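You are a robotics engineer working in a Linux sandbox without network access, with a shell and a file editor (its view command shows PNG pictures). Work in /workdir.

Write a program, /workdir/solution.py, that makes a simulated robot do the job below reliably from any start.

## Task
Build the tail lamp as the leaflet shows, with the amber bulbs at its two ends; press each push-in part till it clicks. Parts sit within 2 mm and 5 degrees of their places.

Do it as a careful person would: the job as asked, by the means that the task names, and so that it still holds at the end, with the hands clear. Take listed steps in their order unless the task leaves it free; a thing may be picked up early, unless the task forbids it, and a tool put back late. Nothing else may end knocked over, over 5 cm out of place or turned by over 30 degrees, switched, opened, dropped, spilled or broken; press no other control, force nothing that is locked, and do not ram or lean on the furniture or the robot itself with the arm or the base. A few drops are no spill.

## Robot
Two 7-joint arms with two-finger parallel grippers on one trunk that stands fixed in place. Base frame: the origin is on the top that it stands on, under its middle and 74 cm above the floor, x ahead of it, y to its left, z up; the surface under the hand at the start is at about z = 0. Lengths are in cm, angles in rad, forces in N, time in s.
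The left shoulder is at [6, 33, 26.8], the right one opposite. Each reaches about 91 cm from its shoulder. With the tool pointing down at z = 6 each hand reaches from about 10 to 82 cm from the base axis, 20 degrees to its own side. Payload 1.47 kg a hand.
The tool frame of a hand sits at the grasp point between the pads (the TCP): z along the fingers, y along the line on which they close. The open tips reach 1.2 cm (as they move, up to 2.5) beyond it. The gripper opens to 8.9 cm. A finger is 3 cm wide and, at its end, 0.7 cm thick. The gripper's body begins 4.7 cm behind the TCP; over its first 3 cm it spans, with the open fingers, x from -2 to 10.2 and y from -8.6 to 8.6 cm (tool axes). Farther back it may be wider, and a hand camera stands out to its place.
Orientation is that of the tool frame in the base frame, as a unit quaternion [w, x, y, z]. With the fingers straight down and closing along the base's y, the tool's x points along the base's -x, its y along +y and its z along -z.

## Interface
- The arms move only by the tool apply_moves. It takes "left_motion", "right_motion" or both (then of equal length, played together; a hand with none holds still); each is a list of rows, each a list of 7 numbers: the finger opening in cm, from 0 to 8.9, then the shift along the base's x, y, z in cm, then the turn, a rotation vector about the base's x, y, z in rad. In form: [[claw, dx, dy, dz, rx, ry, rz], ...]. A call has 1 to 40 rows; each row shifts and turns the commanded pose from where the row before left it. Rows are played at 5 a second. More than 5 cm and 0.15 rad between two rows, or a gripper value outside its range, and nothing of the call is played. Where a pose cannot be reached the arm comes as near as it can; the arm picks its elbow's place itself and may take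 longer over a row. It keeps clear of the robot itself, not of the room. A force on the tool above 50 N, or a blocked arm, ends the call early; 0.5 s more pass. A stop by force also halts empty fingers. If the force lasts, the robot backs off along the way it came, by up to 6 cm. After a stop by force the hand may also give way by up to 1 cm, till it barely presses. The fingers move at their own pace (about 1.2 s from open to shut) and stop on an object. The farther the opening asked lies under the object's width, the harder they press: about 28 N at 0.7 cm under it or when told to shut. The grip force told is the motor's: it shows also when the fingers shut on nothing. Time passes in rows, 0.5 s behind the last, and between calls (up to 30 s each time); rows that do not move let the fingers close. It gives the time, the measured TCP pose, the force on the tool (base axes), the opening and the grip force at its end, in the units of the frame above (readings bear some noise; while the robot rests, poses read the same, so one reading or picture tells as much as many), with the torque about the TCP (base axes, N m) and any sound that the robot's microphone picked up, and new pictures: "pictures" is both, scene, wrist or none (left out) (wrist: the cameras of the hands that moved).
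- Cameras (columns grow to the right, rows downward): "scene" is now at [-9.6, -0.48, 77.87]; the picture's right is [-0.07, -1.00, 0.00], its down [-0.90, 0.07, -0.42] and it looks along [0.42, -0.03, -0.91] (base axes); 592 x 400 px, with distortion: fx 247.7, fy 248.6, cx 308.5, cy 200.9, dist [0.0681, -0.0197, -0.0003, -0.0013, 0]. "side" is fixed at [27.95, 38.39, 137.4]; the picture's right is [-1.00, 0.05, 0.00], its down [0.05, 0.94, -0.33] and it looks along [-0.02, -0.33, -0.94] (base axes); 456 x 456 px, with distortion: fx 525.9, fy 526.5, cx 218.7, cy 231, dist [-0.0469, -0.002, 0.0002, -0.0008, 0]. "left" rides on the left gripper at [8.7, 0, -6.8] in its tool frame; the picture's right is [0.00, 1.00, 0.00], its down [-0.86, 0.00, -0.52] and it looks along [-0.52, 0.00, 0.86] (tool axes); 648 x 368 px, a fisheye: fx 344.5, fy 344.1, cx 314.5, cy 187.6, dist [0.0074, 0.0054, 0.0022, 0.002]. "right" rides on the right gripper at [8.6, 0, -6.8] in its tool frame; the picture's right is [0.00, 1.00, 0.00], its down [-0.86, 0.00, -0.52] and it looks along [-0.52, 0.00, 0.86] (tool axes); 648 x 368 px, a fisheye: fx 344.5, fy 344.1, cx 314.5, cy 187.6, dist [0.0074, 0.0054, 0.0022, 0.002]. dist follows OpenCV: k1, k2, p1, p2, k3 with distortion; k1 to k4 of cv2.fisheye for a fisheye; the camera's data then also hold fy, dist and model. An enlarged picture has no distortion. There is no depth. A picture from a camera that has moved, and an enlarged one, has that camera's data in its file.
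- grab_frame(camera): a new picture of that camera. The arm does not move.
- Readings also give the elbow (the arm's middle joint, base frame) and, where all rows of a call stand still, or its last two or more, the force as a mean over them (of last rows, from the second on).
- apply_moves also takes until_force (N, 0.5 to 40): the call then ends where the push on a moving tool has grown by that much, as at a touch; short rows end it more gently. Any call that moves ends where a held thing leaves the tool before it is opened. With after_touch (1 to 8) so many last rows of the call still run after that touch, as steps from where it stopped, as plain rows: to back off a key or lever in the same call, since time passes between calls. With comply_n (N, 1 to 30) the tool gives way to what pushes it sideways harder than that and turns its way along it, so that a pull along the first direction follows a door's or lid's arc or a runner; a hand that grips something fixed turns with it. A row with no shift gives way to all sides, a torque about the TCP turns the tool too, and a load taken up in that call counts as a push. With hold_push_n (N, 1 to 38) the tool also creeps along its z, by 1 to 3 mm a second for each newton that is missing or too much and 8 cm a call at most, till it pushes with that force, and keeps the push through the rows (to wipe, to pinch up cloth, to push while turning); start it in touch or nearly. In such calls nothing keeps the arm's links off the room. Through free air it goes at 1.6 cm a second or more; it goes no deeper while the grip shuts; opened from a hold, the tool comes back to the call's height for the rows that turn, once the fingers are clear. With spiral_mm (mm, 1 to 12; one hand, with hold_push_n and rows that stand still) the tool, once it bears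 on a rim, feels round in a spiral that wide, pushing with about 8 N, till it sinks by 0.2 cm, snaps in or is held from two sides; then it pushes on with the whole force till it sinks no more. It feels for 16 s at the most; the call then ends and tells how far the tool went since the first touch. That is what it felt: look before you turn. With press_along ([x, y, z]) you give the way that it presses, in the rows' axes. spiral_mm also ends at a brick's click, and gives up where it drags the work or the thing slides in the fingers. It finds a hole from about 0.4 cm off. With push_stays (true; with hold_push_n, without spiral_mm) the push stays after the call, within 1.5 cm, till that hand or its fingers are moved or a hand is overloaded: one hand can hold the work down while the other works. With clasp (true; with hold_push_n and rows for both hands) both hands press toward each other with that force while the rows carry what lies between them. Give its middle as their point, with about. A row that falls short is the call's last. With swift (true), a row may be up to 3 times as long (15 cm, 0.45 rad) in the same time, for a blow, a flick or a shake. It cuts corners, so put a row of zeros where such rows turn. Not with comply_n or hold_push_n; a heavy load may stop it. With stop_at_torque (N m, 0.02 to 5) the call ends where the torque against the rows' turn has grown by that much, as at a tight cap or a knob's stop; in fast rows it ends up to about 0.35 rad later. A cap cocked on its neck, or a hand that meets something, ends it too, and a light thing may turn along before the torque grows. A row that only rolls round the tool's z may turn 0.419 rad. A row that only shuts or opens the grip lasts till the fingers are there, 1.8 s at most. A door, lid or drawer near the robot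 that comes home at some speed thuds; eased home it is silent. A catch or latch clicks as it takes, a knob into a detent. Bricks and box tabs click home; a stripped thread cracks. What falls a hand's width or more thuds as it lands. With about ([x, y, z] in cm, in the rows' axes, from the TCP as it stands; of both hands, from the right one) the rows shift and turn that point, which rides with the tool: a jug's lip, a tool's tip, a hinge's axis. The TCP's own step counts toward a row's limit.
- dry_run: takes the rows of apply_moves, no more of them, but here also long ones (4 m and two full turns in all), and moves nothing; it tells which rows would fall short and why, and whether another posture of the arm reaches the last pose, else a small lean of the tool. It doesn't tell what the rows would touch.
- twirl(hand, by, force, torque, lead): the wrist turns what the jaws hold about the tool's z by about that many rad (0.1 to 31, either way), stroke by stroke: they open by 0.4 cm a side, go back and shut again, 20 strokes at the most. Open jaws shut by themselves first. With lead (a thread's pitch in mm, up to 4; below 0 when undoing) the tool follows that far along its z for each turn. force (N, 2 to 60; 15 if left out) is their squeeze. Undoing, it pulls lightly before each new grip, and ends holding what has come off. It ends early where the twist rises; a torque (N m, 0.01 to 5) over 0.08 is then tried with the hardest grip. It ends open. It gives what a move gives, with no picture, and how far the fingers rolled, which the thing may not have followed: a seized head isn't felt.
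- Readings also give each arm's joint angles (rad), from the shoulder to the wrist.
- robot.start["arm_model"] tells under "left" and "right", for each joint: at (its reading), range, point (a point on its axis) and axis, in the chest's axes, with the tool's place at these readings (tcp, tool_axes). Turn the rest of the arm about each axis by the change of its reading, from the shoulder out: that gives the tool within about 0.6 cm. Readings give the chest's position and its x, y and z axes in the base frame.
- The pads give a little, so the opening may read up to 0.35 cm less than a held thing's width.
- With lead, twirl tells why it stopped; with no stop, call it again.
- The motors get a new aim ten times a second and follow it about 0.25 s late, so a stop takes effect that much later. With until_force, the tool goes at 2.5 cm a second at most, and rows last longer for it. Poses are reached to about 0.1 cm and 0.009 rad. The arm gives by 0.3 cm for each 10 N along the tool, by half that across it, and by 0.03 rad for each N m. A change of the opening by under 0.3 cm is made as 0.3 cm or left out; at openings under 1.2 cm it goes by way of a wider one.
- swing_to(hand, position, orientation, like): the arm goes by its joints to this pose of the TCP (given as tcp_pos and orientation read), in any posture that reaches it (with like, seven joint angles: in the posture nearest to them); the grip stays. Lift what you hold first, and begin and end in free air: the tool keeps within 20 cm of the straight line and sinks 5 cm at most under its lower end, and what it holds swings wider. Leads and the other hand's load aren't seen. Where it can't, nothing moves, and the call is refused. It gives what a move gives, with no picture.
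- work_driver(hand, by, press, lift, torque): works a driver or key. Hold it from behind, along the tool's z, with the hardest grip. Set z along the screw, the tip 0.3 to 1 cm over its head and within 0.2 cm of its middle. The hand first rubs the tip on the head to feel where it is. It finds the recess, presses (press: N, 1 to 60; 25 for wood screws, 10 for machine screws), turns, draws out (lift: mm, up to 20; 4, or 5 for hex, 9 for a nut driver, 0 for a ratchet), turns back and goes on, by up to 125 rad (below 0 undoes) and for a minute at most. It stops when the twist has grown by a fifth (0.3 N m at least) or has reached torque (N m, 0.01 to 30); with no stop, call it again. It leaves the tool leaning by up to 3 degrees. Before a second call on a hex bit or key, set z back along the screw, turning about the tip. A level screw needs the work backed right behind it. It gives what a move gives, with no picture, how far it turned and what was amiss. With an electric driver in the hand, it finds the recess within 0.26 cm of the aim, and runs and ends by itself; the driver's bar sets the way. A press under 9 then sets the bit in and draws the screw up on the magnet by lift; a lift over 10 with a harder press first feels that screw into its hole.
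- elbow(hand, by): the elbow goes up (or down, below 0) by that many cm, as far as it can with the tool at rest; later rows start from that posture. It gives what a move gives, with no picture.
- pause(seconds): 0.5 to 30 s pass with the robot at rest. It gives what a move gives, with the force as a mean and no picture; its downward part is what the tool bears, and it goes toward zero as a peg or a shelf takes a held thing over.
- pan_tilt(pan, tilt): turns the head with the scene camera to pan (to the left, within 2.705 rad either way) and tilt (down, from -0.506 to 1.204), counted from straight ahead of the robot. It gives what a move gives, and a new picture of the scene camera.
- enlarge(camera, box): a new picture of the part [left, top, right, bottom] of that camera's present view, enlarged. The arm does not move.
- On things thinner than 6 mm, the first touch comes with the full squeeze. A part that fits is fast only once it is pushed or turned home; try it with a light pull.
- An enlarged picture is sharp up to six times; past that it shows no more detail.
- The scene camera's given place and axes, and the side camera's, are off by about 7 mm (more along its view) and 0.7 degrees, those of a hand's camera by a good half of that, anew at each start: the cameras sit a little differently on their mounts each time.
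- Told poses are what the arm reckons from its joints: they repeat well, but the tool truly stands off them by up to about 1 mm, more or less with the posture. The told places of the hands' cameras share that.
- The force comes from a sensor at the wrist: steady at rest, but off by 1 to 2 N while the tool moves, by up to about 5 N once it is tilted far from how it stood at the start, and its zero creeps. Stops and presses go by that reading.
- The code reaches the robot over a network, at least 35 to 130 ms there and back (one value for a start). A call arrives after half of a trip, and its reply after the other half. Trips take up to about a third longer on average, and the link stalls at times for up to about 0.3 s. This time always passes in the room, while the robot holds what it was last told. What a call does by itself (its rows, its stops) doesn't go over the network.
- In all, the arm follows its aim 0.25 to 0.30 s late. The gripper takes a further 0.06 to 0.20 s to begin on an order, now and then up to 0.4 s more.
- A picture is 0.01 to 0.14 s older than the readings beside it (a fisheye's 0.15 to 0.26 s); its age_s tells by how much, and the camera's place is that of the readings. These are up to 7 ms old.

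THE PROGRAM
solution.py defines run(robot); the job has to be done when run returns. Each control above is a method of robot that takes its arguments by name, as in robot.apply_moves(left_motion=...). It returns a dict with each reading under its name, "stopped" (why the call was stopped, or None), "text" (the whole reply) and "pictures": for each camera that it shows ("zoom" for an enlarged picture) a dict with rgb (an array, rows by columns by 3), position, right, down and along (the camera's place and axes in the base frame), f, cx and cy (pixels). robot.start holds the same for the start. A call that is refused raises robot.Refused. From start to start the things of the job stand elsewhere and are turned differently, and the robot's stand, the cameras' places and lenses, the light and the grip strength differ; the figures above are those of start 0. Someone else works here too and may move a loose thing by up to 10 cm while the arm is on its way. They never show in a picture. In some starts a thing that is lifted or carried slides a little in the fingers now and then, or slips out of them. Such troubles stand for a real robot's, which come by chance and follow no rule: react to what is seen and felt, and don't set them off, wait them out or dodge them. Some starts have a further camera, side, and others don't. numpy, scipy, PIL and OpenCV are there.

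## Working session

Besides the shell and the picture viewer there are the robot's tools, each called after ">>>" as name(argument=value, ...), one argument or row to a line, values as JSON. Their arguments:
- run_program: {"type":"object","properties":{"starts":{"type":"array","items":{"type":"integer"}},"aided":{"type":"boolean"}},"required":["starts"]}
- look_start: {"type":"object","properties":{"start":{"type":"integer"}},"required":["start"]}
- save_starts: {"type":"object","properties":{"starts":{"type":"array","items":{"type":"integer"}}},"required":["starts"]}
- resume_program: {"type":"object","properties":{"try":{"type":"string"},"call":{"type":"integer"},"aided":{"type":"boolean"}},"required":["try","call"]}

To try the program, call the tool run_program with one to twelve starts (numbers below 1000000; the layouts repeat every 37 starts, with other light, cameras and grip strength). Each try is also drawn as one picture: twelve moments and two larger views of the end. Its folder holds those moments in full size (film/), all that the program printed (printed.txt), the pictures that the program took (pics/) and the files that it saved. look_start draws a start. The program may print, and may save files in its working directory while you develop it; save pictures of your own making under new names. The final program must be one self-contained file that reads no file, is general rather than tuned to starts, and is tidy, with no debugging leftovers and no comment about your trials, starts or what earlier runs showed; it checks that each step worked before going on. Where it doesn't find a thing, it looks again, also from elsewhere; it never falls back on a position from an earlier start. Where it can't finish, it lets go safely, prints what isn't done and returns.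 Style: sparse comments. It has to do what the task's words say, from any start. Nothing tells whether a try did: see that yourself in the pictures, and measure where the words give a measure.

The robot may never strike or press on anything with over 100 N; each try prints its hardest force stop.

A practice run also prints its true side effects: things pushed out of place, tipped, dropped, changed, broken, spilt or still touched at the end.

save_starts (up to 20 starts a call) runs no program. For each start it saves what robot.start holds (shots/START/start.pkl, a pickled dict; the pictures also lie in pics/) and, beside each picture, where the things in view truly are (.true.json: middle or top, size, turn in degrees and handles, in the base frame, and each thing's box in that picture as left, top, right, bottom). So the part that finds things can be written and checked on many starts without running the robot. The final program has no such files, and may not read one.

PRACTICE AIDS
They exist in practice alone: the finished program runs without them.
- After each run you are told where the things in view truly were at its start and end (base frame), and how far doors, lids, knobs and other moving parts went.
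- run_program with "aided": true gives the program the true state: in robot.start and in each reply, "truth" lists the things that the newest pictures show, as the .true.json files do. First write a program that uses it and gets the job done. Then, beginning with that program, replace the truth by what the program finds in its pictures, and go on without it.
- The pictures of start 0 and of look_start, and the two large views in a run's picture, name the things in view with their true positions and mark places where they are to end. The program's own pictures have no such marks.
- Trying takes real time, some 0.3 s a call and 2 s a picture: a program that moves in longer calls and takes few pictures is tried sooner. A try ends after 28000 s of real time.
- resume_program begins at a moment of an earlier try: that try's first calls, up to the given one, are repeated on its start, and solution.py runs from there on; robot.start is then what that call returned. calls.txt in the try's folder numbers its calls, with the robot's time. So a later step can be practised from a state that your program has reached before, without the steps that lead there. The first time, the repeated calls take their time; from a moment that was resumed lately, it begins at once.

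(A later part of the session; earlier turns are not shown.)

>>> run_program(
  starts=[2,5,6,8,11,13,14,15,17,18,19,10],
)

```text
start 2: the program ran to its end; ended at 1660 s after 848 calls; force stops 0; side effects: none; picture: runs/023_start2/film.png
truly, at the start (base frame, cm): tail lamp housing middle [35.5, -0.9, 1.9], turned 78.0 degrees; reflector cup middle [41.5, 41.8, 1.8], turned 50.0 degrees; reflector cup middle [52.5, 43.0, 1.4], turned 68.0 degrees; reflector cup middle [50.1, 21.2, 1.8], turned -15.0 degrees; reflector cup middle [52.9, 34.0, 1.4], turned 123.0 degrees; steel collar middle [37.6, 25.9, 2.0], turned 138.0 degrees; steel collar middle [38.9, 19.5, 1.1], turned -86.0 degrees; amber bulb middle [33.8, 28.7, 3.0], turned -90.0 degrees; clear bulb middle [32.5, 41.7, 2.8], turned 20.0 degrees; clear bulb middle [33.8, 33.7, 3.0], turned -90.0 degrees; amber bulb middle [24.4, 22.8, 2.8], turned -3.0 degrees; small plate bulb middle [40.8, 23.7, 2.3], turned -90.0 degrees; red lens middle [47.3, -27.3, 3.2], turned -90.0 degrees; indicator lens middle [36.5, -24.1, 3.2], turned -19.0 degrees; indicator lens middle [39.8, -37.0, 3.2], turned -98.0 degrees; small plate lens middle [49.8, -43.1, 2.2], turned 89.0 degrees
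truly, at the end (base frame, cm): tail lamp housing middle [35.5, -0.9, 1.9], turned 78.0 degrees; reflector cup middle [34.9, -3.6, 3.7], turned 113.0 degrees; reflector cup middle [37.4, 8.2, 3.7], turned -117.0 degrees; reflector cup middle [33.5, -10.0, 3.7], turned 10.0 degrees; reflector cup middle [36.1, 1.8, 3.7], turned -127.0 degrees; steel collar middle [32.5, -14.9, 2.7], turned -158.0 degrees; steel collar middle [38.4, 13.1, 2.7], turned 85.0 degrees; amber bulb middle [33.5, -10.0, 4.8], turned -102.0 degrees; clear bulb middle [36.0, 1.8, 4.8], turned 78.0 degrees; clear bulb middle [34.9, -3.6, 4.8], turned -102.0 degrees; amber bulb middle [37.4, 8.2, 4.8], turned -102.0 degrees; small plate bulb middle [40.6, -2.0, 4.1], turned 81.0 degrees; red lens middle [35.5, -0.9, 5.1], turned -102.0 degrees; indicator lens middle [37.4, 8.2, 5.1], turned -102.0 degrees; indicator lens middle [33.5, -10.0, 5.1], turned -102.0 degrees; small plate lens middle [40.6, -2.0, 4.4], turned -102.0 degrees
848 calls 159 pics 2222s cpu 82s 227MB | 391:arm did not get where it should. 503:fingers missed round reflector. 754:there is no free way for arm. 796:relay cannot be fitted as it is held. 821:relay cannot be fitted as it is held. 843:relay cannot be fitted as it is held. 847:GAVE UP 848:The tail lamp is built.

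start 5: the program ran to its end; ended at 1717 s after 887 calls; force stops 0; side effects: none; picture: runs/023_start5/film.png
truly, at the start (base frame, cm): tail lamp housing middle [32.0, 5.7, 1.9], turned 27.0 degrees; reflector cup middle [49.0, 42.7, 1.8], turned -89.0 degrees; reflector cup middle [52.0, 34.8, 1.8], turned 62.0 degrees; reflector cup middle [42.1, 42.6, 1.8], turned -89.0 degrees; reflector cup middle [42.2, 35.6, 1.8], turned -89.0 degrees; steel collar middle [44.6, 29.0, 2.0], turned 171.0 degrees; steel collar middle [33.0, 25.0, 2.0], turned -12.0 degrees; amber bulb middle [35.3, 32.9, 3.0], turned -89.0 degrees; clear bulb middle [34.7, 45.9, 2.8], turned -41.0 degrees; clear bulb middle [35.2, 37.9, 3.0], turned -89.0 degrees; amber bulb middle [22.3, 30.7, 1.0], turned 96.0 degrees; small plate bulb middle [37.4, 29.4, 2.1], turned 28.0 degrees; red lens middle [49.9, -23.7, 3.2], turned -90.0 degrees; indicator lens middle [25.4, -37.6, 2.8], turned 149.0 degrees; indicator lens middle [41.2, -29.8, 3.2], turned -90.0 degrees; small plate lens middle [41.2, -36.6, 2.5], turned 46.0 degrees
truly, at the end (base frame, cm): tail lamp housing middle [32.0, 5.7, 1.9], turned 27.0 degrees; reflector cup middle [40.3, 9.9, 3.7], turned -180.0 degrees; reflector cup middle [23.7, 1.4, 3.7], turned -55.0 degrees; reflector cup middle [29.5, 4.4, 3.7], turned 6.0 degrees; reflector cup middle [34.5, 6.9, 3.7], turned -85.0 degrees; steel collar middle [44.8, 12.3, 2.7], turned 170.0 degrees; steel collar middle [19.3, -0.8, 2.7], turned -119.0 degrees; amber bulb middle [23.7, 1.5, 4.8], turned -153.0 degrees; clear bulb middle [34.5, 7.0, 4.8], turned -154.0 degrees; clear bulb middle [29.6, 4.5, 4.8], turned -153.0 degrees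; amber bulb middle [40.3, 9.9, 4.8], turned 28.0 degrees; small plate bulb middle [34.4, 1.0, 4.1], turned -158.0 degrees; red lens middle [32.0, 5.7, 5.1], turned -153.0 degrees; indicator lens middle [23.7, 1.5, 5.1], turned -153.0 degrees; indicator lens middle [40.3, 9.9, 5.1], turned -153.0 degrees; small plate lens middle [34.4, 1.0, 4.4], turned 27.0 degrees
887 calls 169 pics 2362s cpu 82s 230MB | 411:fingers missed indicator lens. 764:relay cannot be fitted as it is held. 788:relay cannot be fitted as it is held. 814:relay cannot be fitted as it is held. 838:relay cannot be fitted as it is held. 860:relay cannot be fitted as it is held. 882:relay cannot be fitted as it is held. 886:GAVE UP 887:The tail lamp is built.

start 6: the program ran to its end; ended at 1954 s after 997 calls; force stops 0; side effects: none; picture: runs/023_start6/film.png
truly, at the start (base frame, cm): tail lamp housing middle [30.7, 8.4, 1.9], turned 9.0 degrees; reflector cup middle [47.7, 44.8, 1.5], turned -39.0 degrees; reflector cup middle [42.8, 36.2, 1.8], turned -90.0 degrees; reflector cup middle [35.2, 46.2, 1.8], turned 170.0 degrees; reflector cup middle [34.6, 32.1, 1.8], turned -89.0 degrees; steel collar middle [22.5, 25.5, 2.0], turned 98.0 degrees; steel collar middle [26.7, 25.6, 2.0], turned -113.0 degrees; amber bulb middle [25.9, 33.2, 2.8], turned 96.0 degrees; clear bulb middle [28.0, 47.8, 1.9], turned -158.0 degrees; clear bulb middle [26.1, 37.1, 2.8], turned 44.0 degrees; amber bulb middle [40.9, 18.9, 1.0], turned 102.0 degrees; small plate bulb middle [43.4, 26.8, 2.1], turned 129.0 degrees; red lens middle [44.0, -27.5, 3.2], turned 71.0 degrees; indicator lens middle [34.8, -19.2, 3.2], turned -113.0 degrees; indicator lens middle [31.3, -27.3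, 3.2], turned -113.0 degrees; small plate lens middle [27.1, -33.6, 2.5], turned -146.0 degrees
truly, at the end (base frame, cm): tail lamp housing middle [30.7, 8.4, 1.9], turned 9.0 degrees; reflector cup middle [33.4, 8.8, 3.7], turned -2.0 degrees; reflector cup middle [39.9, 9.8, 3.7], turned 42.0 degrees; reflector cup middle [27.9, 7.9, 3.7], turned 42.0 degrees; reflector cup middle [21.5, 6.9, 3.7], turned -122.0 degrees; steel collar middle [44.8, 10.6, 2.7], turned 177.0 degrees; steel collar middle [16.5, 6.1, 2.7], turned -156.0 degrees; amber bulb middle [39.8, 9.8, 4.8], turned 9.0 degrees; clear bulb middle [33.4, 8.8, 4.8], turned -171.0 degrees; clear bulb middle [27.9, 7.9, 4.8], turned 10.0 degrees; amber bulb middle [21.5, 6.9, 4.8], turned -172.0 degrees; small plate bulb middle [31.5, 3.1, 4.1], turned -173.0 degrees; red lens middle [30.7, 8.4, 5.1], turned 9.0 degrees; indicator lens middle [39.8, 9.8, 5.1], turned 9.0 degrees; indicator lens middle [21.5, 6.9, 5.1], turned 9.0 degrees; small plate lens middle [31.5, 3.1, 4.4], turned -171.0 degrees
997 calls 188 pics 2560s cpu 92s 233MB | 211:fingers missed amber bulb. 694:hand met something on its way down. 869:relay cannot be fitted as it is held. 895:relay cannot be fitted as it is held. 919:relay cannot be fitted as it is held. 942:relay cannot be fitted as it is held. 966:relay cannot be fitted as it is held. 989:relay cannot be fitted as it is held. 996:GAVE UP 997:The tail lamp is built.

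start 8: the program ran to its end; ended at 1840 s after 934 calls; force stops 0; side effects: none; picture: runs/023_start8/film.png
truly, at the start (base frame, cm): tail lamp housing middle [36.8, 4.1, 1.9], turned -89.0 degrees; reflector cup middle [46.2, 47.2, 1.5], turned -132.0 degrees; reflector cup middle [47.8, 37.2, 1.4], turned 23.0 degrees; reflector cup middle [43.8, 29.1, 1.8], turned -34.0 degrees; reflector cup middle [34.2, 46.7, 1.8], turned 77.0 degrees; steel collar middle [32.2, 26.2, 2.0], turned 15.0 degrees; steel collar middle [32.1, 36.5, 2.0], turned -135.0 degrees; amber bulb middle [28.8, 33.7, 3.0], turned -90.0 degrees; clear bulb middle [28.8, 43.7, 3.0], turned -90.0 degrees; clear bulb middle [28.8, 38.7, 3.0], turned -90.0 degrees; amber bulb middle [26.9, 25.9, 2.8], turned 154.0 degrees; small plate bulb middle [31.7, 30.5, 2.1], turned 161.0 degrees; red lens middle [47.9, -24.4, 3.0], turned 175.0 degrees; indicator lens middle [28.5, -29.8, 3.2], turned 133.0 degrees; indicator lens middle [46.3, -35.8, 2.9], turned 84.0 degrees; small plate lens middle [40.6, -16.2, 2.5], turned 84.0 degrees
truly, at the end (base frame, cm): tail lamp housing middle [36.8, 4.1, 1.9], turned -89.0 degrees; reflector cup middle [37.0, -5.2, 3.7], turned 18.0 degrees; reflector cup middle [36.6, 13.4, 3.7], turned 141.0 degrees; reflector cup middle [36.9, 1.4, 3.7], turned -165.0 degrees; reflector cup middle [36.8, 6.9, 3.7], turned 102.0 degrees; steel collar middle [36.5, 18.4, 2.7], turned 170.0 degrees; steel collar middle [32.0, -12.8, 0.6], turned -73.0 degrees; amber bulb middle [36.6, 13.4, 4.8], turned 91.0 degrees; clear bulb middle [36.9, 1.4, 4.8], turned 91.0 degrees; clear bulb middle [36.8, 6.9, 4.8], turned 91.0 degrees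; amber bulb middle [37.0, -5.2, 4.8], turned -89.0 degrees; small plate bulb middle [31.5, 4.0, 4.1], turned -90.0 degrees; red lens middle [36.8, 4.1, 5.1], turned 91.0 degrees; indicator lens middle [37.0, -5.2, 5.1], turned -89.0 degrees; indicator lens middle [36.6, 13.4, 5.1], turned -89.0 degrees; small plate lens middle [31.5, 4.0, 4.4], turned -89.0 degrees
934 calls 180 pics 2516s cpu 97s 203MB | 389:indicator lens does not find its seat. 584:arm falls short. 744:fingers find no way to steel collar. 762:fingers find no way to steel collar. 771:GAVE UP 789:relay cannot be fitted as it is held. 816:relay cannot be fitted as it is held. 840:relay cannot be fitted as it is held. 865:relay cannot be fitted as it is held. 898:relay cannot be fitted as it is held. 934:The tail lamp is built.

start 11: the program ran to its end; ended at 1513 s after 775 calls; force stops 0; side effects: none; picture: runs/023_start11/film.png
truly, at the start (base frame, cm): tail lamp housing middle [32.3, 4.3, 1.9], turned -93.0 degrees; reflector cup middle [47.7, 46.6, 1.4], turned 88.0 degrees; reflector cup middle [45.7, 35.5, 1.8], turned 75.0 degrees; reflector cup middle [35.8, 43.2, 1.8], turned -90.0 degrees; reflector cup middle [40.6, 27.1, 1.8], turned 95.0 degrees; steel collar middle [19.6, 33.0, 2.0], turned -30.0 degrees; steel collar middle [47.2, 28.9, 1.1], turned -60.0 degrees; amber bulb middle [31.1, 32.6, 2.8], turned 95.0 degrees; clear bulb middle [28.8, 43.7, 3.0], turned -90.0 degrees; clear bulb middle [26.0, 39.2, 1.9], turned -73.0 degrees; amber bulb middle [34.0, 24.3, 1.9], turned 158.0 degrees; small plate bulb middle [35.8, 28.7, 2.3], turned -90.0 degrees; red lens middle [46.2, -16.0, 2.9], turned 91.0 degrees; indicator lens middle [30.5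, -19.2, 3.2], turned 69.0 degrees; indicator lens middle [29.6, -31.8, 3.2], turned -11.0 degrees; small plate lens middle [44.4, -29.2, 2.5], turned 85.0 degrees
truly, at the end (base frame, cm): tail lamp housing middle [32.3, 4.3, 1.9], turned -93.0 degrees; reflector cup middle [32.9, 13.6, 3.7], turned 30.0 degrees; reflector cup middle [32.5, 7.0, 3.7], turned 131.0 degrees; reflector cup middle [31.8, -5.0, 3.7], turned -123.0 degrees; reflector cup middle [32.1, 1.5, 3.7], turned -122.0 degrees; steel collar middle [33.2, 18.6, 2.7], turned 44.0 degrees; steel collar middle [31.5, -10.0, 2.7], turned -170.0 degrees; amber bulb middle [32.9, 13.6, 4.8], turned -92.0 degrees; clear bulb middle [32.5, 7.0, 4.8], turned 86.0 degrees; clear bulb middle [32.2, 1.5, 4.8], turned 85.0 degrees; amber bulb middle [31.8, -5.0, 4.8], turned -94.0 degrees; small plate bulb middle [27.0, 4.6, 4.1], turned 86.0 degrees; red lens middle [32.3, 4.3, 5.1], turned -94.0 degrees; indicator lens middle [31.8, -5.0, 5.1], turned 87.0 degrees; indicator lens middle [32.9, 13.6, 5.1], turned 87.0 degrees; small plate lens middle [27.0, 4.6, 4.4], turned 87.0 degrees
775 calls 145 pics 2172s cpu 70s 229MB | 110:fingers missed reflector cup. 356:there is no free way for arm. 711:arm did not get where it should. 775:The tail lamp is built.

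start 13: the program ran to its end; ended at 1552 s after 758 calls; force stops 0; side effects: none; picture: runs/023_start13/film.png
truly, at the start (base frame, cm): tail lamp housing middle [32.6, 7.4, 1.9], turned 90.0 degrees; reflector cup middle [47.0, 47.3, 1.4], turned -29.0 degrees; reflector cup middle [47.7, 33.7, 1.5], turned 32.0 degrees; reflector cup middle [35.8, 43.2, 1.8], turned -90.0 degrees; reflector cup middle [35.8, 36.2, 1.8], turned -90.0 degrees; steel collar middle [20.1, 26.6, 2.0], turned -174.0 degrees; steel collar middle [26.1, 25.7, 2.0], turned 23.0 degrees; amber bulb middle [28.8, 33.7, 3.0], turned -90.0 degrees; clear bulb middle [30.1, 46.6, 2.8], turned 130.0 degrees; clear bulb middle [28.8, 38.7, 3.0], turned -90.0 degrees; amber bulb middle [33.5, 29.1, 2.8], turned -97.0 degrees; small plate bulb middle [37.0, 27.5, 2.1], turned -170.0 degrees; red lens middle [47.6, -35.8, 2.8], turned 20.0 degrees; indicator lens middle [36.6, -13.1, 2.8], turned 175.0 degrees; indicator lens middle [44.9, -14.3, 2.9], turned 123.0 degrees; small plate lens middle [33.1, -40.2, 1.3], turned 7.0 degrees
truly, at the end (base frame, cm): tail lamp housing middle [32.6, 7.4, 1.9], turned 90.0 degrees; reflector cup middle [32.5, 16.7, 3.7], turned 62.0 degrees; reflector cup middle [32.7, -1.9, 3.7], turned -32.0 degrees; reflector cup middle [32.7, 4.6, 3.7], turned 134.0 degrees; reflector cup middle [32.6, 10.2, 3.7], turned 93.0 degrees; steel collar middle [32.5, 21.7, 2.7], turned -33.0 degrees; steel collar middle [32.7, -6.9, 2.7], turned -69.0 degrees; amber bulb middle [32.7, -1.9, 4.8], turned -90.0 degrees; clear bulb middle [32.6, 10.2, 4.8], turned 89.0 degrees; clear bulb middle [32.6, 4.7, 4.8], turned -90.0 degrees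; amber bulb middle [32.5, 16.7, 4.8], turned 90.0 degrees; small plate bulb middle [37.9, 7.4, 4.1], turned -94.0 degrees; red lens middle [32.6, 7.4, 5.1], turned 90.0 degrees; indicator lens middle [32.5, 16.7, 5.1], turned -90.0 degrees; indicator lens middle [32.7, -1.9, 5.1], turned 90.0 degrees; small plate lens middle [37.9, 7.4, 4.4], turned -89.0 degrees
758 calls 149 pics 2179s cpu 70s 232MB | 331:fingers met something beside indicator lens. 420:red lens slipped out. 758:The tail lamp is built.

start 14: the program ran to its end; ended at 2265 s after 1103 calls; force stops 0; side effects: none; picture: runs/023_start14/film.png
truly, at the start (base frame, cm): tail lamp housing middle [35.4, -9.3, 1.9], turned -88.0 degrees; reflector cup middle [47.6, 29.8, 1.5], turned -163.0 degrees; reflector cup middle [42.8, 21.2, 1.8], turned -90.0 degrees; reflector cup middle [34.7, 32.1, 1.8], turned -72.0 degrees; reflector cup middle [35.8, 21.2, 1.8], turned -90.0 degrees; steel collar middle [25.4, 19.2, 2.0], turned -77.0 degrees; steel collar middle [24.4, 9.3, 1.1], turned 24.0 degrees; amber bulb middle [28.8, 18.7, 3.0], turned -90.0 degrees; clear bulb middle [25.8, 29.2, 2.8], turned -87.0 degrees; clear bulb middle [28.8, 23.7, 3.0], turned -90.0 degrees; amber bulb middle [32.7, 11.5, 1.9], turned 53.0 degrees; small plate bulb middle [45.2, 14.0, 2.1], turned -101.0 degrees; red lens middle [46.2, -38.7, 3.2], turned -6.0 degrees; indicator lens middle [34.2, -33.0, 3.2], turned -90.0 degrees; indicator lens middle [34.3, -41.8, 3.2], turned -90.0 degrees; small plate lens middle [41.7, -31.8, 2.5], turned 11.0 degrees
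truly, at the end (base frame, cm): tail lamp housing middle [35.4, -9.3, 1.9], turned -88.0 degrees; reflector cup middle [35.8, -18.6, 3.7], turned -13.0 degrees; reflector cup middle [35.5, -12.1, 3.7], turned -79.0 degrees; reflector cup middle [35.4, -6.5, 3.7], turned -103.0 degrees; reflector cup middle [35.1, 0.1, 3.7], turned 134.0 degrees; steel collar middle [35.9, -23.6, 2.7], turned -42.0 degrees; steel collar middle [34.9, 5.0, 2.7], turned 35.0 degrees; amber bulb middle [35.1, 0.0, 4.8], turned 92.0 degrees; clear bulb middle [35.3, -6.5, 4.8], turned -88.0 degrees; clear bulb middle [35.5, -12.0, 4.8], turned 92.0 degrees; amber bulb middle [35.8, -18.6, 4.8], turned -88.0 degrees; small plate bulb middle [30.1, -9.5, 4.1], turned 97.0 degrees; red lens middle [35.4, -9.3, 5.1], turned -88.0 degrees; indicator lens middle [35.1, 0.0, 5.1], turned 92.0 degrees; indicator lens middle [35.8, -18.6, 5.1], turned 92.0 degrees; small plate lens middle [30.1, -9.5, 4.4], turned -88.0 degrees
1103 calls 191 pics 3018s cpu 93s 205MB | 567:indicator lens does not find its seat. 569:Putting a part down: hand met something on its way down. 886:steel collar does not find its seat. 1033:relay cannot be fitted as it is held. 1062:relay cannot be fitted as it is held. 1103:The tail lamp is built.

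start 15: the program ran to its end; ended at 1460 s after 753 calls; force stops 0; side effects: none; picture: runs/023_start15/film.png
truly, at the start (base frame, cm): tail lamp housing middle [31.2, 7.6, 1.9], turned -1.0 degrees; reflector cup middle [42.9, 28.0, 1.8], turned 81.0 degrees; reflector cup middle [47.6, 38.0, 1.5], turned -73.0 degrees; reflector cup middle [32.5, 48.2, 1.4], turned 38.0 degrees; reflector cup middle [35.8, 36.2, 1.8], turned -90.0 degrees; steel collar middle [41.9, 48.0, 1.1], turned -41.0 degrees; steel collar middle [34.5, 23.9, 0.6], turned -159.0 degrees; amber bulb middle [28.8, 33.7, 3.0], turned -90.0 degrees; clear bulb middle [25.7, 47.9, 1.9], turned 34.0 degrees; clear bulb middle [28.8, 38.7, 3.0], turned -90.0 degrees; amber bulb middle [28.8, 28.7, 3.0], turned -90.0 degrees; small plate bulb middle [31.5, 25.3, 2.1], turned 167.0 degrees; red lens middle [46.6, -15.3, 3.0], turned -88.0 degrees; indicator lens middle [34.5, -17.7, 3.2], turned -85.0 degrees; indicator lens middle [38.0, -31.8, 3.2], turned 111.0 degrees; small plate lens middle [20.9, -17.2, 2.5], turned -172.0 degrees
truly, at the end (base frame, cm): tail lamp housing middle [31.2, 7.6, 1.9], turned -1.0 degrees; reflector cup middle [21.9, 7.9, 3.7], turned 34.0 degrees; reflector cup middle [34.0, 7.6, 3.7], turned -46.0 degrees; reflector cup middle [28.5, 7.6, 3.7], turned -171.0 degrees; reflector cup middle [40.5, 7.3, 3.7], turned 26.0 degrees; steel collar middle [17.0, 8.0, 2.7], turned 78.0 degrees; steel collar middle [45.5, 7.2, 2.7], turned 103.0 degrees; amber bulb middle [40.5, 7.4, 4.8], turned 179.0 degrees; clear bulb middle [34.0, 7.6, 4.8], turned -1.0 degrees; clear bulb middle [28.5, 7.7, 4.8], turned 178.0 degrees; amber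 bulb middle [21.9, 7.9, 4.8], turned 179.0 degrees; small plate bulb middle [31.1, 2.3, 4.1], turned -4.0 degrees; red lens middle [31.2, 7.6, 5.1], turned 179.0 degrees; indicator lens middle [21.9, 7.9, 5.1], turned 179.0 degrees; indicator lens middle [40.5, 7.4, 5.1], turned -2.0 degrees; small plate lens middle [31.1, 2.3, 4.4], turned -1.0 degrees
753 calls 149 pics 2086s cpu 75s 209MB | 567:fingers missed grommet. 720:relay cannot be fitted as it is held. 753:The tail lamp is built.

start 17: the program ran to its end; ended at 1470 s after 742 calls; force stops 0; side effects: none; picture: runs/023_start17/film.png
truly, at the start (base frame, cm): tail lamp housing middle [35.0, 7.1, 1.9], turned 174.0 degrees; reflector cup middle [51.2, 28.7, 1.8], turned -33.0 degrees; reflector cup middle [27.4, 24.0, 1.4], turned -16.0 degrees; reflector cup middle [47.6, 46.2, 1.8], turned 105.0 degrees; reflector cup middle [40.8, 36.2, 1.8], turned -90.0 degrees; steel collar middle [52.6, 38.0, 1.1], turned 6.0 degrees; steel collar middle [35.8, 24.1, 0.6], turned 6.0 degrees; amber bulb middle [33.8, 33.7, 3.0], turned -90.0 degrees; clear bulb middle [33.8, 43.7, 3.0], turned -90.0 degrees; clear bulb middle [36.9, 38.6, 1.9], turned 88.0 degrees; amber bulb middle [26.5, 30.3, 2.8], turned -27.0 degrees; small plate bulb middle [37.0, 28.7, 2.1], turned 106.0 degrees; red lens middle [47.8, -19.0, 3.2], turned -100.0 degrees; indicator lens middle [37.6, -15.3, 3.2], turned -132.0 degrees; indicator lens middle [23.5, -28.3, 2.9], turned -175.0 degrees; small plate lens middle [45.1, -27.6, 2.5], turned -179.0 degrees
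truly, at the end (base frame, cm): tail lamp housing middle [35.0, 7.1, 1.9], turned 174.0 degrees; reflector cup middle [37.8, 6.9, 3.7], turned 91.0 degrees; reflector cup middle [32.2, 7.4, 3.7], turned -113.0 degrees; reflector cup middle [44.3, 6.1, 3.7], turned -144.0 degrees; reflector cup middle [25.8, 8.1, 3.7], turned 169.0 degrees; steel collar middle [49.2, 5.6, 2.7], turned 61.0 degrees; steel collar middle [20.8, 8.5, 2.7], turned -33.0 degrees; amber bulb middle [44.3, 6.2, 4.8], turned -6.0 degrees; clear bulb middle [37.8, 6.8, 4.8], turned 174.0 degrees; clear bulb middle [32.3, 7.4, 4.8], turned -7.0 degrees; amber bulb middle [25.8, 8.0, 4.8], turned -3.0 degrees; small plate bulb middle [35.6, 12.4, 4.1], turned 171.0 degrees; red lens middle [35.0, 7.1, 5.1], turned -6.0 degrees; indicator lens middle [25.8, 8.0, 5.1], turned -6.0 degrees; indicator lens middle [44.3, 6.2, 5.1], turned 174.0 degrees; small plate lens middle [35.6, 12.4, 4.4], turned 175.0 degrees
742 calls 140 pics 2106s cpu 65s 199MB | 674:arm did not get where it should. 742:The tail lamp is built.

start 18: the program ran to its end; ended at 1713 s after 841 calls; force stops 0; side effects: none; picture: runs/023_start18/film.png
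truly, at the start (base frame, cm): tail lamp housing middle [35.5, 2.2, 1.9], turned -88.0 degrees; reflector cup middle [47.8, 38.2, 1.8], turned -90.0 degrees; reflector cup middle [49.7, 25.7, 1.8], turned 114.0 degrees; reflector cup middle [40.8, 38.2, 1.8], turned -90.0 degrees; reflector cup middle [40.8, 31.2, 1.8], turned -90.0 degrees; steel collar middle [35.4, 31.3, 2.0], turned 165.0 degrees; steel collar middle [47.4, 33.2, 2.0], turned -169.0 degrees; amber bulb middle [24.5, 26.8, 2.8], turned 15.0 degrees; clear bulb middle [35.2, 41.6, 2.8], turned 158.0 degrees; clear bulb middle [35.7, 37.3, 2.8], turned 23.0 degrees; amber bulb middle [31.7, 21.8, 2.8], turned -114.0 degrees; small plate bulb middle [38.9, 25.0, 2.1], turned 89.0 degrees; red lens middle [52.6, -34.5, 3.1], turned -140.0 degrees; indicator lens middle [38.1, -23.6, 3.2], turned 19.0 degrees; indicator lens middle [39.1, -32.2, 3.2], turned -97.0 degrees; small plate lens middle [22.1, -24.1, 1.3], turned -67.0 degrees
truly, at the end (base frame, cm): tail lamp housing middle [35.5, 2.2, 1.9], turned -88.0 degrees; reflector cup middle [35.7, -0.6, 3.7], turned -68.0 degrees; reflector cup middle [35.2, 11.4, 3.7], turned 20.0 degrees; reflector cup middle [35.9, -7.1, 3.7], turned -151.0 degrees; reflector cup middle [35.4, 4.9, 3.7], turned -16.0 degrees; steel collar middle [34.9, 16.5, 2.7], turned -63.0 degrees; steel collar middle [36.2, -12.1, 2.7], turned -1.0 degrees; amber bulb middle [35.9, -7.1, 4.8], turned 93.0 degrees; clear bulb middle [35.7, -0.6, 4.8], turned -88.0 degrees; clear bulb middle [35.4, 4.9, 4.8], turned -87.0 degrees; amber bulb middle [35.2, 11.5, 4.8], turned 93.0 degrees; small plate bulb middle [30.2, 1.9, 4.1], turned 93.0 degrees; red lens middle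 [35.5, 2.2, 5.1], turned 92.0 degrees; indicator lens middle [35.2, 11.5, 5.1], turned -88.0 degrees; indicator lens middle [35.9, -7.1, 5.1], turned 92.0 degrees; small plate lens middle [30.2, 1.9, 4.4], turned 92.0 degrees
841 calls 155 pics 2409s cpu 75s 235MB | 453:small lens does not find its seat. 497:small lens does not find its seat. 695:arm did not get where it should. 841:The tail lamp is built.

start 19: the program ran to its end; ended at 1527 s after 784 calls; force stops 0; side effects: none; picture: runs/023_start19/film.png
truly, at the start (base frame, cm): tail lamp housing middle [33.9, 0.7, 1.9], turned 162.0 degrees; reflector cup middle [47.0, 21.8, 1.8], turned 156.0 degrees; reflector cup middle [52.7, 39.2, 1.5], turned 73.0 degrees; reflector cup middle [38.4, 43.1, 1.5], turned 103.0 degrees; reflector cup middle [40.8, 31.2, 1.8], turned -90.0 degrees; steel collar middle [30.8, 31.3, 2.0], turned -2.0 degrees; steel collar middle [25.4, 28.3, 1.5], turned 82.0 degrees; amber bulb middle [33.8, 28.7, 3.0], turned -90.0 degrees; clear bulb middle [30.7, 37.4, 2.8], turned 135.0 degrees; clear bulb middle [33.8, 33.7, 3.0], turned -90.0 degrees; amber bulb middle [36.8, 22.5, 2.8], turned -34.0 degrees; small plate bulb middle [46.3, 27.0, 2.1], turned -8.0 degrees; red lens middle [48.4, -27.1, 3.2], turned -97.0 degrees; indicator lens middle [38.3, -22.2, 3.2], turned 153.0 degrees; indicator lens middle [39.0, -32.1, 3.2], turned -97.0 degrees; small plate lens middle [46.8, -41.0, 2.5], turned -106.0 degrees
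truly, at the end (base frame, cm): tail lamp housing middle [33.9, 0.7, 1.9], turned 162.0 degrees; reflector cup middle [42.8, -2.1, 3.7], turned -129.0 degrees; reflector cup middle [25.1, 3.6, 3.7], turned 113.0 degrees; reflector cup middle [31.3, 1.5, 3.7], turned -6.0 degrees; reflector cup middle [36.6, -0.2, 3.7], turned -57.0 degrees; steel collar middle [47.5, -3.7, 2.7], turned -96.0 degrees; steel collar middle [20.3, 5.0, 2.7], turned -18.0 degrees; amber bulb middle [42.8, -2.1, 4.8], turned -17.0 degrees; clear bulb middle [31.3, 1.5, 4.8], turned 162.0 degrees; clear bulb middle [36.5, -0.1, 4.8], turned -18.0 degrees; amber bulb middle [25.0, 3.5, 4.8], turned -17.0 degrees; small plate bulb middle [35.5, 5.8, 4.1], turned 163.0 degrees; red lens middle [33.9, 0.7, 5.1], turned -18.0 degrees; indicator lens middle [25.0, 3.5, 5.1], turned -18.0 degrees; indicator lens middle [42.8, -2.1, 5.1], turned 162.0 degrees; small plate lens middle [35.5, 5.8, 4.4], turned -18.0 degrees
784 calls 145 pics 2118s cpu 68s 205MB | 686:steel collar cannot be fitted as it is held. 718:arm did not get where it should. 784:The tail lamp is built.

start 10: the program ran to its end; ended at 1888 s after 946 calls; force stops 0; side effects: none; picture: runs/023_start10/film.png
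truly, at the start (base frame, cm): tail lamp housing middle [29.5, -4.9, 1.9], turned -177.0 degrees; reflector cup middle [44.2, 36.4, 1.8], turned -19.0 degrees; reflector cup middle [47.6, 21.9, 1.5], turned -76.0 degrees; reflector cup middle [35.8, 33.2, 1.8], turned -90.0 degrees; reflector cup middle [37.3, 14.3, 1.5], turned -107.0 degrees; steel collar middle [38.6, 21.4, 2.0], turned -135.0 degrees; steel collar middle [22.7, 20.3, 2.0], turned -78.0 degrees; amber bulb middle [28.8, 23.7, 3.0], turned -90.0 degrees; clear bulb middle [28.8, 33.7, 3.0], turned -90.0 degrees; clear bulb middle [26.3, 28.1, 2.8], turned 1.0 degrees; amber bulb middle [24.9, 9.7, 1.0], turned 60.0 degrees; small plate bulb middle [30.7, 13.7, 0.6], turned -6.0 degrees; red lens middle [46.1, -27.4, 3.0], turned -90.0 degrees; indicator lens middle [34.7, -26.6, 3.2], turned 89.0 degrees; indicator lens middle [34.7, -38.6, 3.2], turned -86.0 degrees; small plate lens middle [16.3, -33.3, 1.3], turned 109.0 degrees
truly, at the end (base frame, cm): tail lamp housing middle [29.5, -4.9, 1.9], turned -177.0 degrees; reflector cup middle [32.2, -4.7, 3.7], turned -1.0 degrees; reflector cup middle [38.8, -4.3, 3.7], turned -56.0 degrees; reflector cup middle [26.8, -5.0, 3.7], turned -165.0 degrees; reflector cup middle [20.3, -5.4, 3.7], turned 18.0 degrees; steel collar middle [15.2, -5.7, 2.7], turned -90.0 degrees; steel collar middle [43.8, -4.1, 2.7], turned -166.0 degrees; amber bulb middle [38.8, -4.3, 4.8], turned 4.0 degrees; clear bulb middle [26.8, -5.0, 4.8], turned -176.0 degrees; clear bulb middle [32.2, -4.7, 4.8], turned -174.0 degrees; amber bulb middle [20.2, -5.4, 4.8], turned -177.0 degrees; small plate bulb middle [39.0, 9.1, 0.6], turned -150.0 degrees; red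 lens middle [29.5, -4.9, 5.1], turned 4.0 degrees; indicator lens middle [38.8, -4.3, 5.1], turned -177.0 degrees; indicator lens middle [20.2, -5.4, 5.1], turned 3.0 degrees; small plate lens middle [29.2, 0.4, 4.4], turned -177.0 degrees
946 calls 167 pics 2508s cpu 96s 234MB | 240:there is no good view of a place. 240:there is no good view of a place. 454:GAVE UP 695:arm did not get where it should. 697:Putting a part down: arm did not get where it should. 946:The tail lamp is built.
```

```bash
cd /workdir && cat dev/lg.sh && sh dev/lg.sh 23 5 742 790 210
```

```text
#!/bin/bash
# lg.sh run start from to [width] : log lines between two call numbers; swings hidden
awk -v a=$3 -v b=$4 '/^  [0-9]/{n=$1} n>=a && n<=b' /workdir/runs/$(printf %03d $1)_start$2/log.txt | grep -v -E "${H:-^  [0-9]+ swing . +->}|^> sits|^< sits  = False|^> inspect|^< find \[|^> work_on|^< best_twin" | sed -E 's/ +/ /g; s/\[ /[/g; s/until_force=3.5//; s/apply //; s/ [0-9.]+s$//; s/-0\.( |\])/0\1/g; s/([0-9])\.( |\])/\1\2/g' | cut -c1-${5:-200}
 742 l [0 0 0] hold_push_n=32 -> [45.05 12.42 6.09] t1 F[-1.9 0.6 32.4] w0.00 g22 
 743 l [0.57 -0.3 6.58] -> [44.82 12.44 10.99] t1 F[0.2 -0.1 -0.4] w0.00 g23 
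< press = True
< work_on = True
 745 r [0 0 0] -> [26.12 -33.03 54.28] t0 F[-0.1 0.4 0.1] w8.89 g0 
< inspect = [right [V145 V146 V147]] <relay [34.39 -36.9 3.04] t0 y140 s0.64>
< direct <relay [34.39 -36.9 3.04] t0 y140 s0.64> {[29.31 10.62 2.3 ] t0 y27} = [0.51 {[-0.13 -0.38 5.15] t170 y-109} 2.80 {[29.31 10.62 2.1 ] t0 y-153}] pitch 10 tip [0.01 0.03 2.7 ] pick tilt 10
> pick right <relay [34.39 -36.9 3.04] t0 y140 s0.64> {[-0.13 -0.38 5.15] t170 y-109} 2.80
 756 r [0 0 0] -> [31.58 -40.76 13.94] t14 F[-0.6 1.2 0 ] w3.46 g0 
 758 r [0 0 -5.37]  -> [34.7 -36.72 5.99] t10 F[-0.3 0.4 0 ] w3.46 g0 
 759 r [0 0 0] -> [34.7 -36.72 6 ] t10 F[-0.3 0.3 0.2] w2.80 g27 
 760 r [0 0 7.76] -> [34.73 -36.75 13.79] t10 F[-0.2 0.3 -0.6] w2.80 g27 
< find_held V148 = <relay [0.14 -0.03 2.97] t170 y-148 s0.82> moved [0 -0.03 0 ] [-0.12 0 -0.69]
> insert right {[0 5.54 2.3 ] t0 y0}
> line_up right {[0 5.54 2.3 ] t0 y0} 0
## Trying again: the relay cannot be fitted as it is held.
> put_aside right
> set_down right {[35.75 -9.13 5.12] t170 y30}
 767 r [0 0 -9.25]  -> [35.73 -9.12 5.09] t10 F[0.1 0.5 0.3] w2.80 g27 STOP touch 
 768 r [0 0 0] -> [35.73 -9.12 5.09] t10 F[-0.1 0.5 0.2] w3.74 g0 
 769 r [0 0 6.31] -> [35.73 -9.13 11.46] t10 F[0 0.5 0.1] w3.74 g0 
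 770 r [0 0 0] -> [35.74 -9.13 11.44] t10 F[0 0.5 0 ] w8.89 g0 
< inspect = [right [V149 V150 V151]] <relay [35.34 -9.31 2.14] t0 y140 s1.00>
< direct <relay [35.34 -9.31 2.14] t0 y140 s1.00> {[29.31 10.62 2.3 ] t0 y27} = [0.51 {[-0.04 0.4 5.15] t170 y96} 2.80 {[29.31 10.62 2.1 ] t0 y27}] pitch 10 tip [0 -0.03 2.7 ] pick tilt 10
< direct <relay [35.34 -9.31 2.14] t0 y140 s1.00> {[29.31 10.62 2.3 ] t0 y27} = [0.57 {[-0.04 0.4 5.15] t170 y96} 2.80 {[29.31 10.62 2.1 ] t0 y27}] pitch 10 tip [0 -0.03 2.7 ] pick tilt 10
> pick right <relay [35.34 -9.31 2.14] t0 y140 s1.00> {[-0.04 0.4 5.15] t170 y96} 2.80
 780 r [0 0 0] -> [29.36 -5.79 11.95] t23 F[1.1 0.9 0.5] w3.46 g0 
 783 r [0.01 -0.01 -6.28]  -> [35.13 -9.66 5.05] t10 F[-0.1 0.8 0.2] w3.46 g0 
 784 r [0 0 0] -> [35.13 -9.66 5.05] t10 F[-0.1 0.9 0.2] w2.76 g27 
 785 r [0 0 8.63] -> [35.07 -9.59 13.71] t10 F[-0.1 1 -0.3] w2.76 g27 
< find_held V152 = <relay [0.09 -0.03 2.94] t170 y-29 s0.78> moved [0 -0.03 0 ] [-0.39 0.01 -2.15]
> insert right {[0 5.54 2.3 ] t0 y0}
> line_up right {[0 5.54 2.3 ] t0 y0} 0
## Trying again: the relay cannot be fitted as it is held.
> put_aside right
> set_down right {[35.79 -9.1 5.08] t170 y30}
 790 r [0 0 -9.25]  -> [35.79 -9.09 5.04] t10 F[-0.1 -0.1 0.3] w2.76 g27 STOP touch 
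```

```bash
cd /workdir && python dev/lv.py 23 5:145,146,147,148,149,150,151,152 c=4 s=.7 crop=4 && grep -E "best_twin|find_held.*relay|direct <relay" runs/023_start{2,5,6,8,11,13,14,15,17,18,19,10}/log.txt | awk '/relay/{r=1} r' | grep -E "relay" | sed -E 's/runs.023_start//; s/.log.txt//; s/\{[^}]*\}//g; s/ +/ /g' | sed -E 's/< direct <relay \[[^]]*\] (t[0-9]+) y(-?[0-9]+).*(pitch -?[0-9]+).*/D \1 y\2 \3/; s/< find_held V([0-9]+) .*moved \[[^]]*\] \[(.*)\].*/H\1 \2/' | paste -sd' ' | cut -c1-3500
```

```text
2:< direct <relay [ 20.23 -42.93 1.42] t92 y107 s0.60> = None 0.1s 2:< direct <relay [ 20.23 -42.93 1.42] t92 y107 s0.60> = None 0.1s 2:< direct <relay [18.45 -9.6 1.46] t90 y150 s1.00> = None 0.1s 2:< direct <relay [18.45 -9.6 1.46] t90 y90 s1.00> = None 0.1s 2:< direct <relay [18.44 -9.65 1.4 ] t91 y96 s1.00> = None 0.1s 2:< direct <relay [18.44 -9.65 1.4 ] t91 y96 s1.00> = None 0.1s 2:D t0 y70 pitch 10 2:< direct <relay [18.43 -9.66 1.41] t91 y96 s1.00> = None 0.1s 2:< direct <relay [18.43 -9.66 1.41] t91 y96 s1.00> = None 0.1s 2:D t0 y100 pitch 10 2:D t0 y40 pitch 10 2:D t0 y40 pitch 10 2:H151 -0.42 -0.01 -2.32 2:D t0 y115 pitch 10 2:D t0 y115 pitch 10 2:H155 -0.15 0. -0.86 2:D t1 y150 pitch 10 2:D t1 y150 pitch 10 2:H158 -0.21 -0.01 -1.2  5:D t0 y140 pitch 10 5:H148 -0.12 0. -0.69 5:D t0 y140 pitch 10 5:D t0 y140 pitch 10 5:H152 -0.39 0.01 -2.15 5:D t0 y115 pitch 10 5:D t0 y115 pitch 10 5:H156 -0.32 0.01 -1.8  5:D t0 y10 pitch 10 5:D t0 y10 pitch 10 5:H160 -0.36 0. -1.98 5:D t0 y15 pitch 10 5:D t0 y15 pitch 10 5:H164 -0.36 0.01 -2.06 5:D t0 y25 pitch 10 5:D t0 y25 pitch 10 5:H168 -0.38 -0. -2.15 6:D t0 y80 pitch 10 6:H167 -0.33 0. -1.8  6:D t0 y110 pitch 10 6:D t0 y110 pitch 10 6:H171 -0.36 -0.01 -1.98 6:D t0 y5 pitch 10 6:D t0 y5 pitch 10 6:H175 -0.39 0. -2.23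 6:D t0 y20 pitch 10 6:D t0 y20 pitch 10 6:H179 -0.39 -0. -2.24 6:D t0 y75 pitch 10 6:D t0 y75 pitch 10 6:H183 -0.34 0. -1.98 6:D t0 y155 pitch 10 6:D t0 y155 pitch 10 6:H187 -0.39 -0. -2.24 8:D t1 y150 pitch 10 8:H158 -0.09 -0. -0.51 8:D t0 y135 pitch 10 8:D t0 y135 pitch 10 8:H162 -0.11 0. -0.6  8:D t1 y10 pitch 10 8:D t1 y10 pitch 10 8:H166 -0.17 -0.01 -0.94 8:D t4 y35 pitch 10 8:D t4 y35 pitch 10 8:H170 -0.46 -0. -2.75 8:D t0 y35 pitch 10 8:D t0 y35 pitch 10 8:H174 -0.14 0.01 -0.77 8:D t0 y100 pitch 10 8:D t0 y100 pitch 10 8:H178 -0.55 -0. -3.  8:H179 0. 0. 0. 11:D t0 y35 pitch 30 11:H143 -0.02 -0. -0.03 11:H144 0. 0. 0. 13:D t0 y50 pitch 30 13:H147 -0.01 -0. -0.01 13:H148 0. 0. 0. 14:D t0 y120 pitch 10 14:H182 -0.14 0. -0.77 14:D t0 y155 pitch 10 14:D t0 y155 pitch 10 14:H185 -0.18 -0. -1.03 14:D t0 y75 pitch 10 14:D t0 y75 pitch 10 14:H189 -0.02 0. -0.09 14:H190 0. 0. 0. 15:D t0 y105 pitch 10 15:H143 -0.33 -0. -1.89 15:D t0 y130 pitch 10 15:D t0 y130 pitch 10 15:H147 -0. -0. 0. 15:H148 0. 0. 0. 17:D t0 y170 pitch 10 17:H138  0. 0. -0. 17:H139 0. 0. 0. 18:< direct <relay [ 29.46 -44.51 1.44] t92 y-11 s0.57> = None 0.1s 18:< direct <relay [ 29.46 -44.51 1.44] t92 y-11 s0.57> = None 0.1s 18:< direct <relay [ 21.3 -11.7 1.46] t90 y0 s1.00> = None 0.1s 18:< direct <relay [ 21.57 -11.82 1.42] t91 y-7 s1.00> = None 0.1s 18:< direct <relay [ 21.57 -11.82 1.42] t91 y-7 s1.00> = None 0.1s 18:D t0 y95 pitch 10 18:D t2 y95 pitch 20 18:H153  0. -0.02 0.01 18:H154 0. 0. 0. 19:D t0 y50 pitch 10 19:H143 -0. 0.01 -0.01 19:H144 0. 0. 0. 10:D t89 y-159 pitch 30 10:H165 -0.03 0.02 -0.05 10:H166 0. 0. 0.
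```

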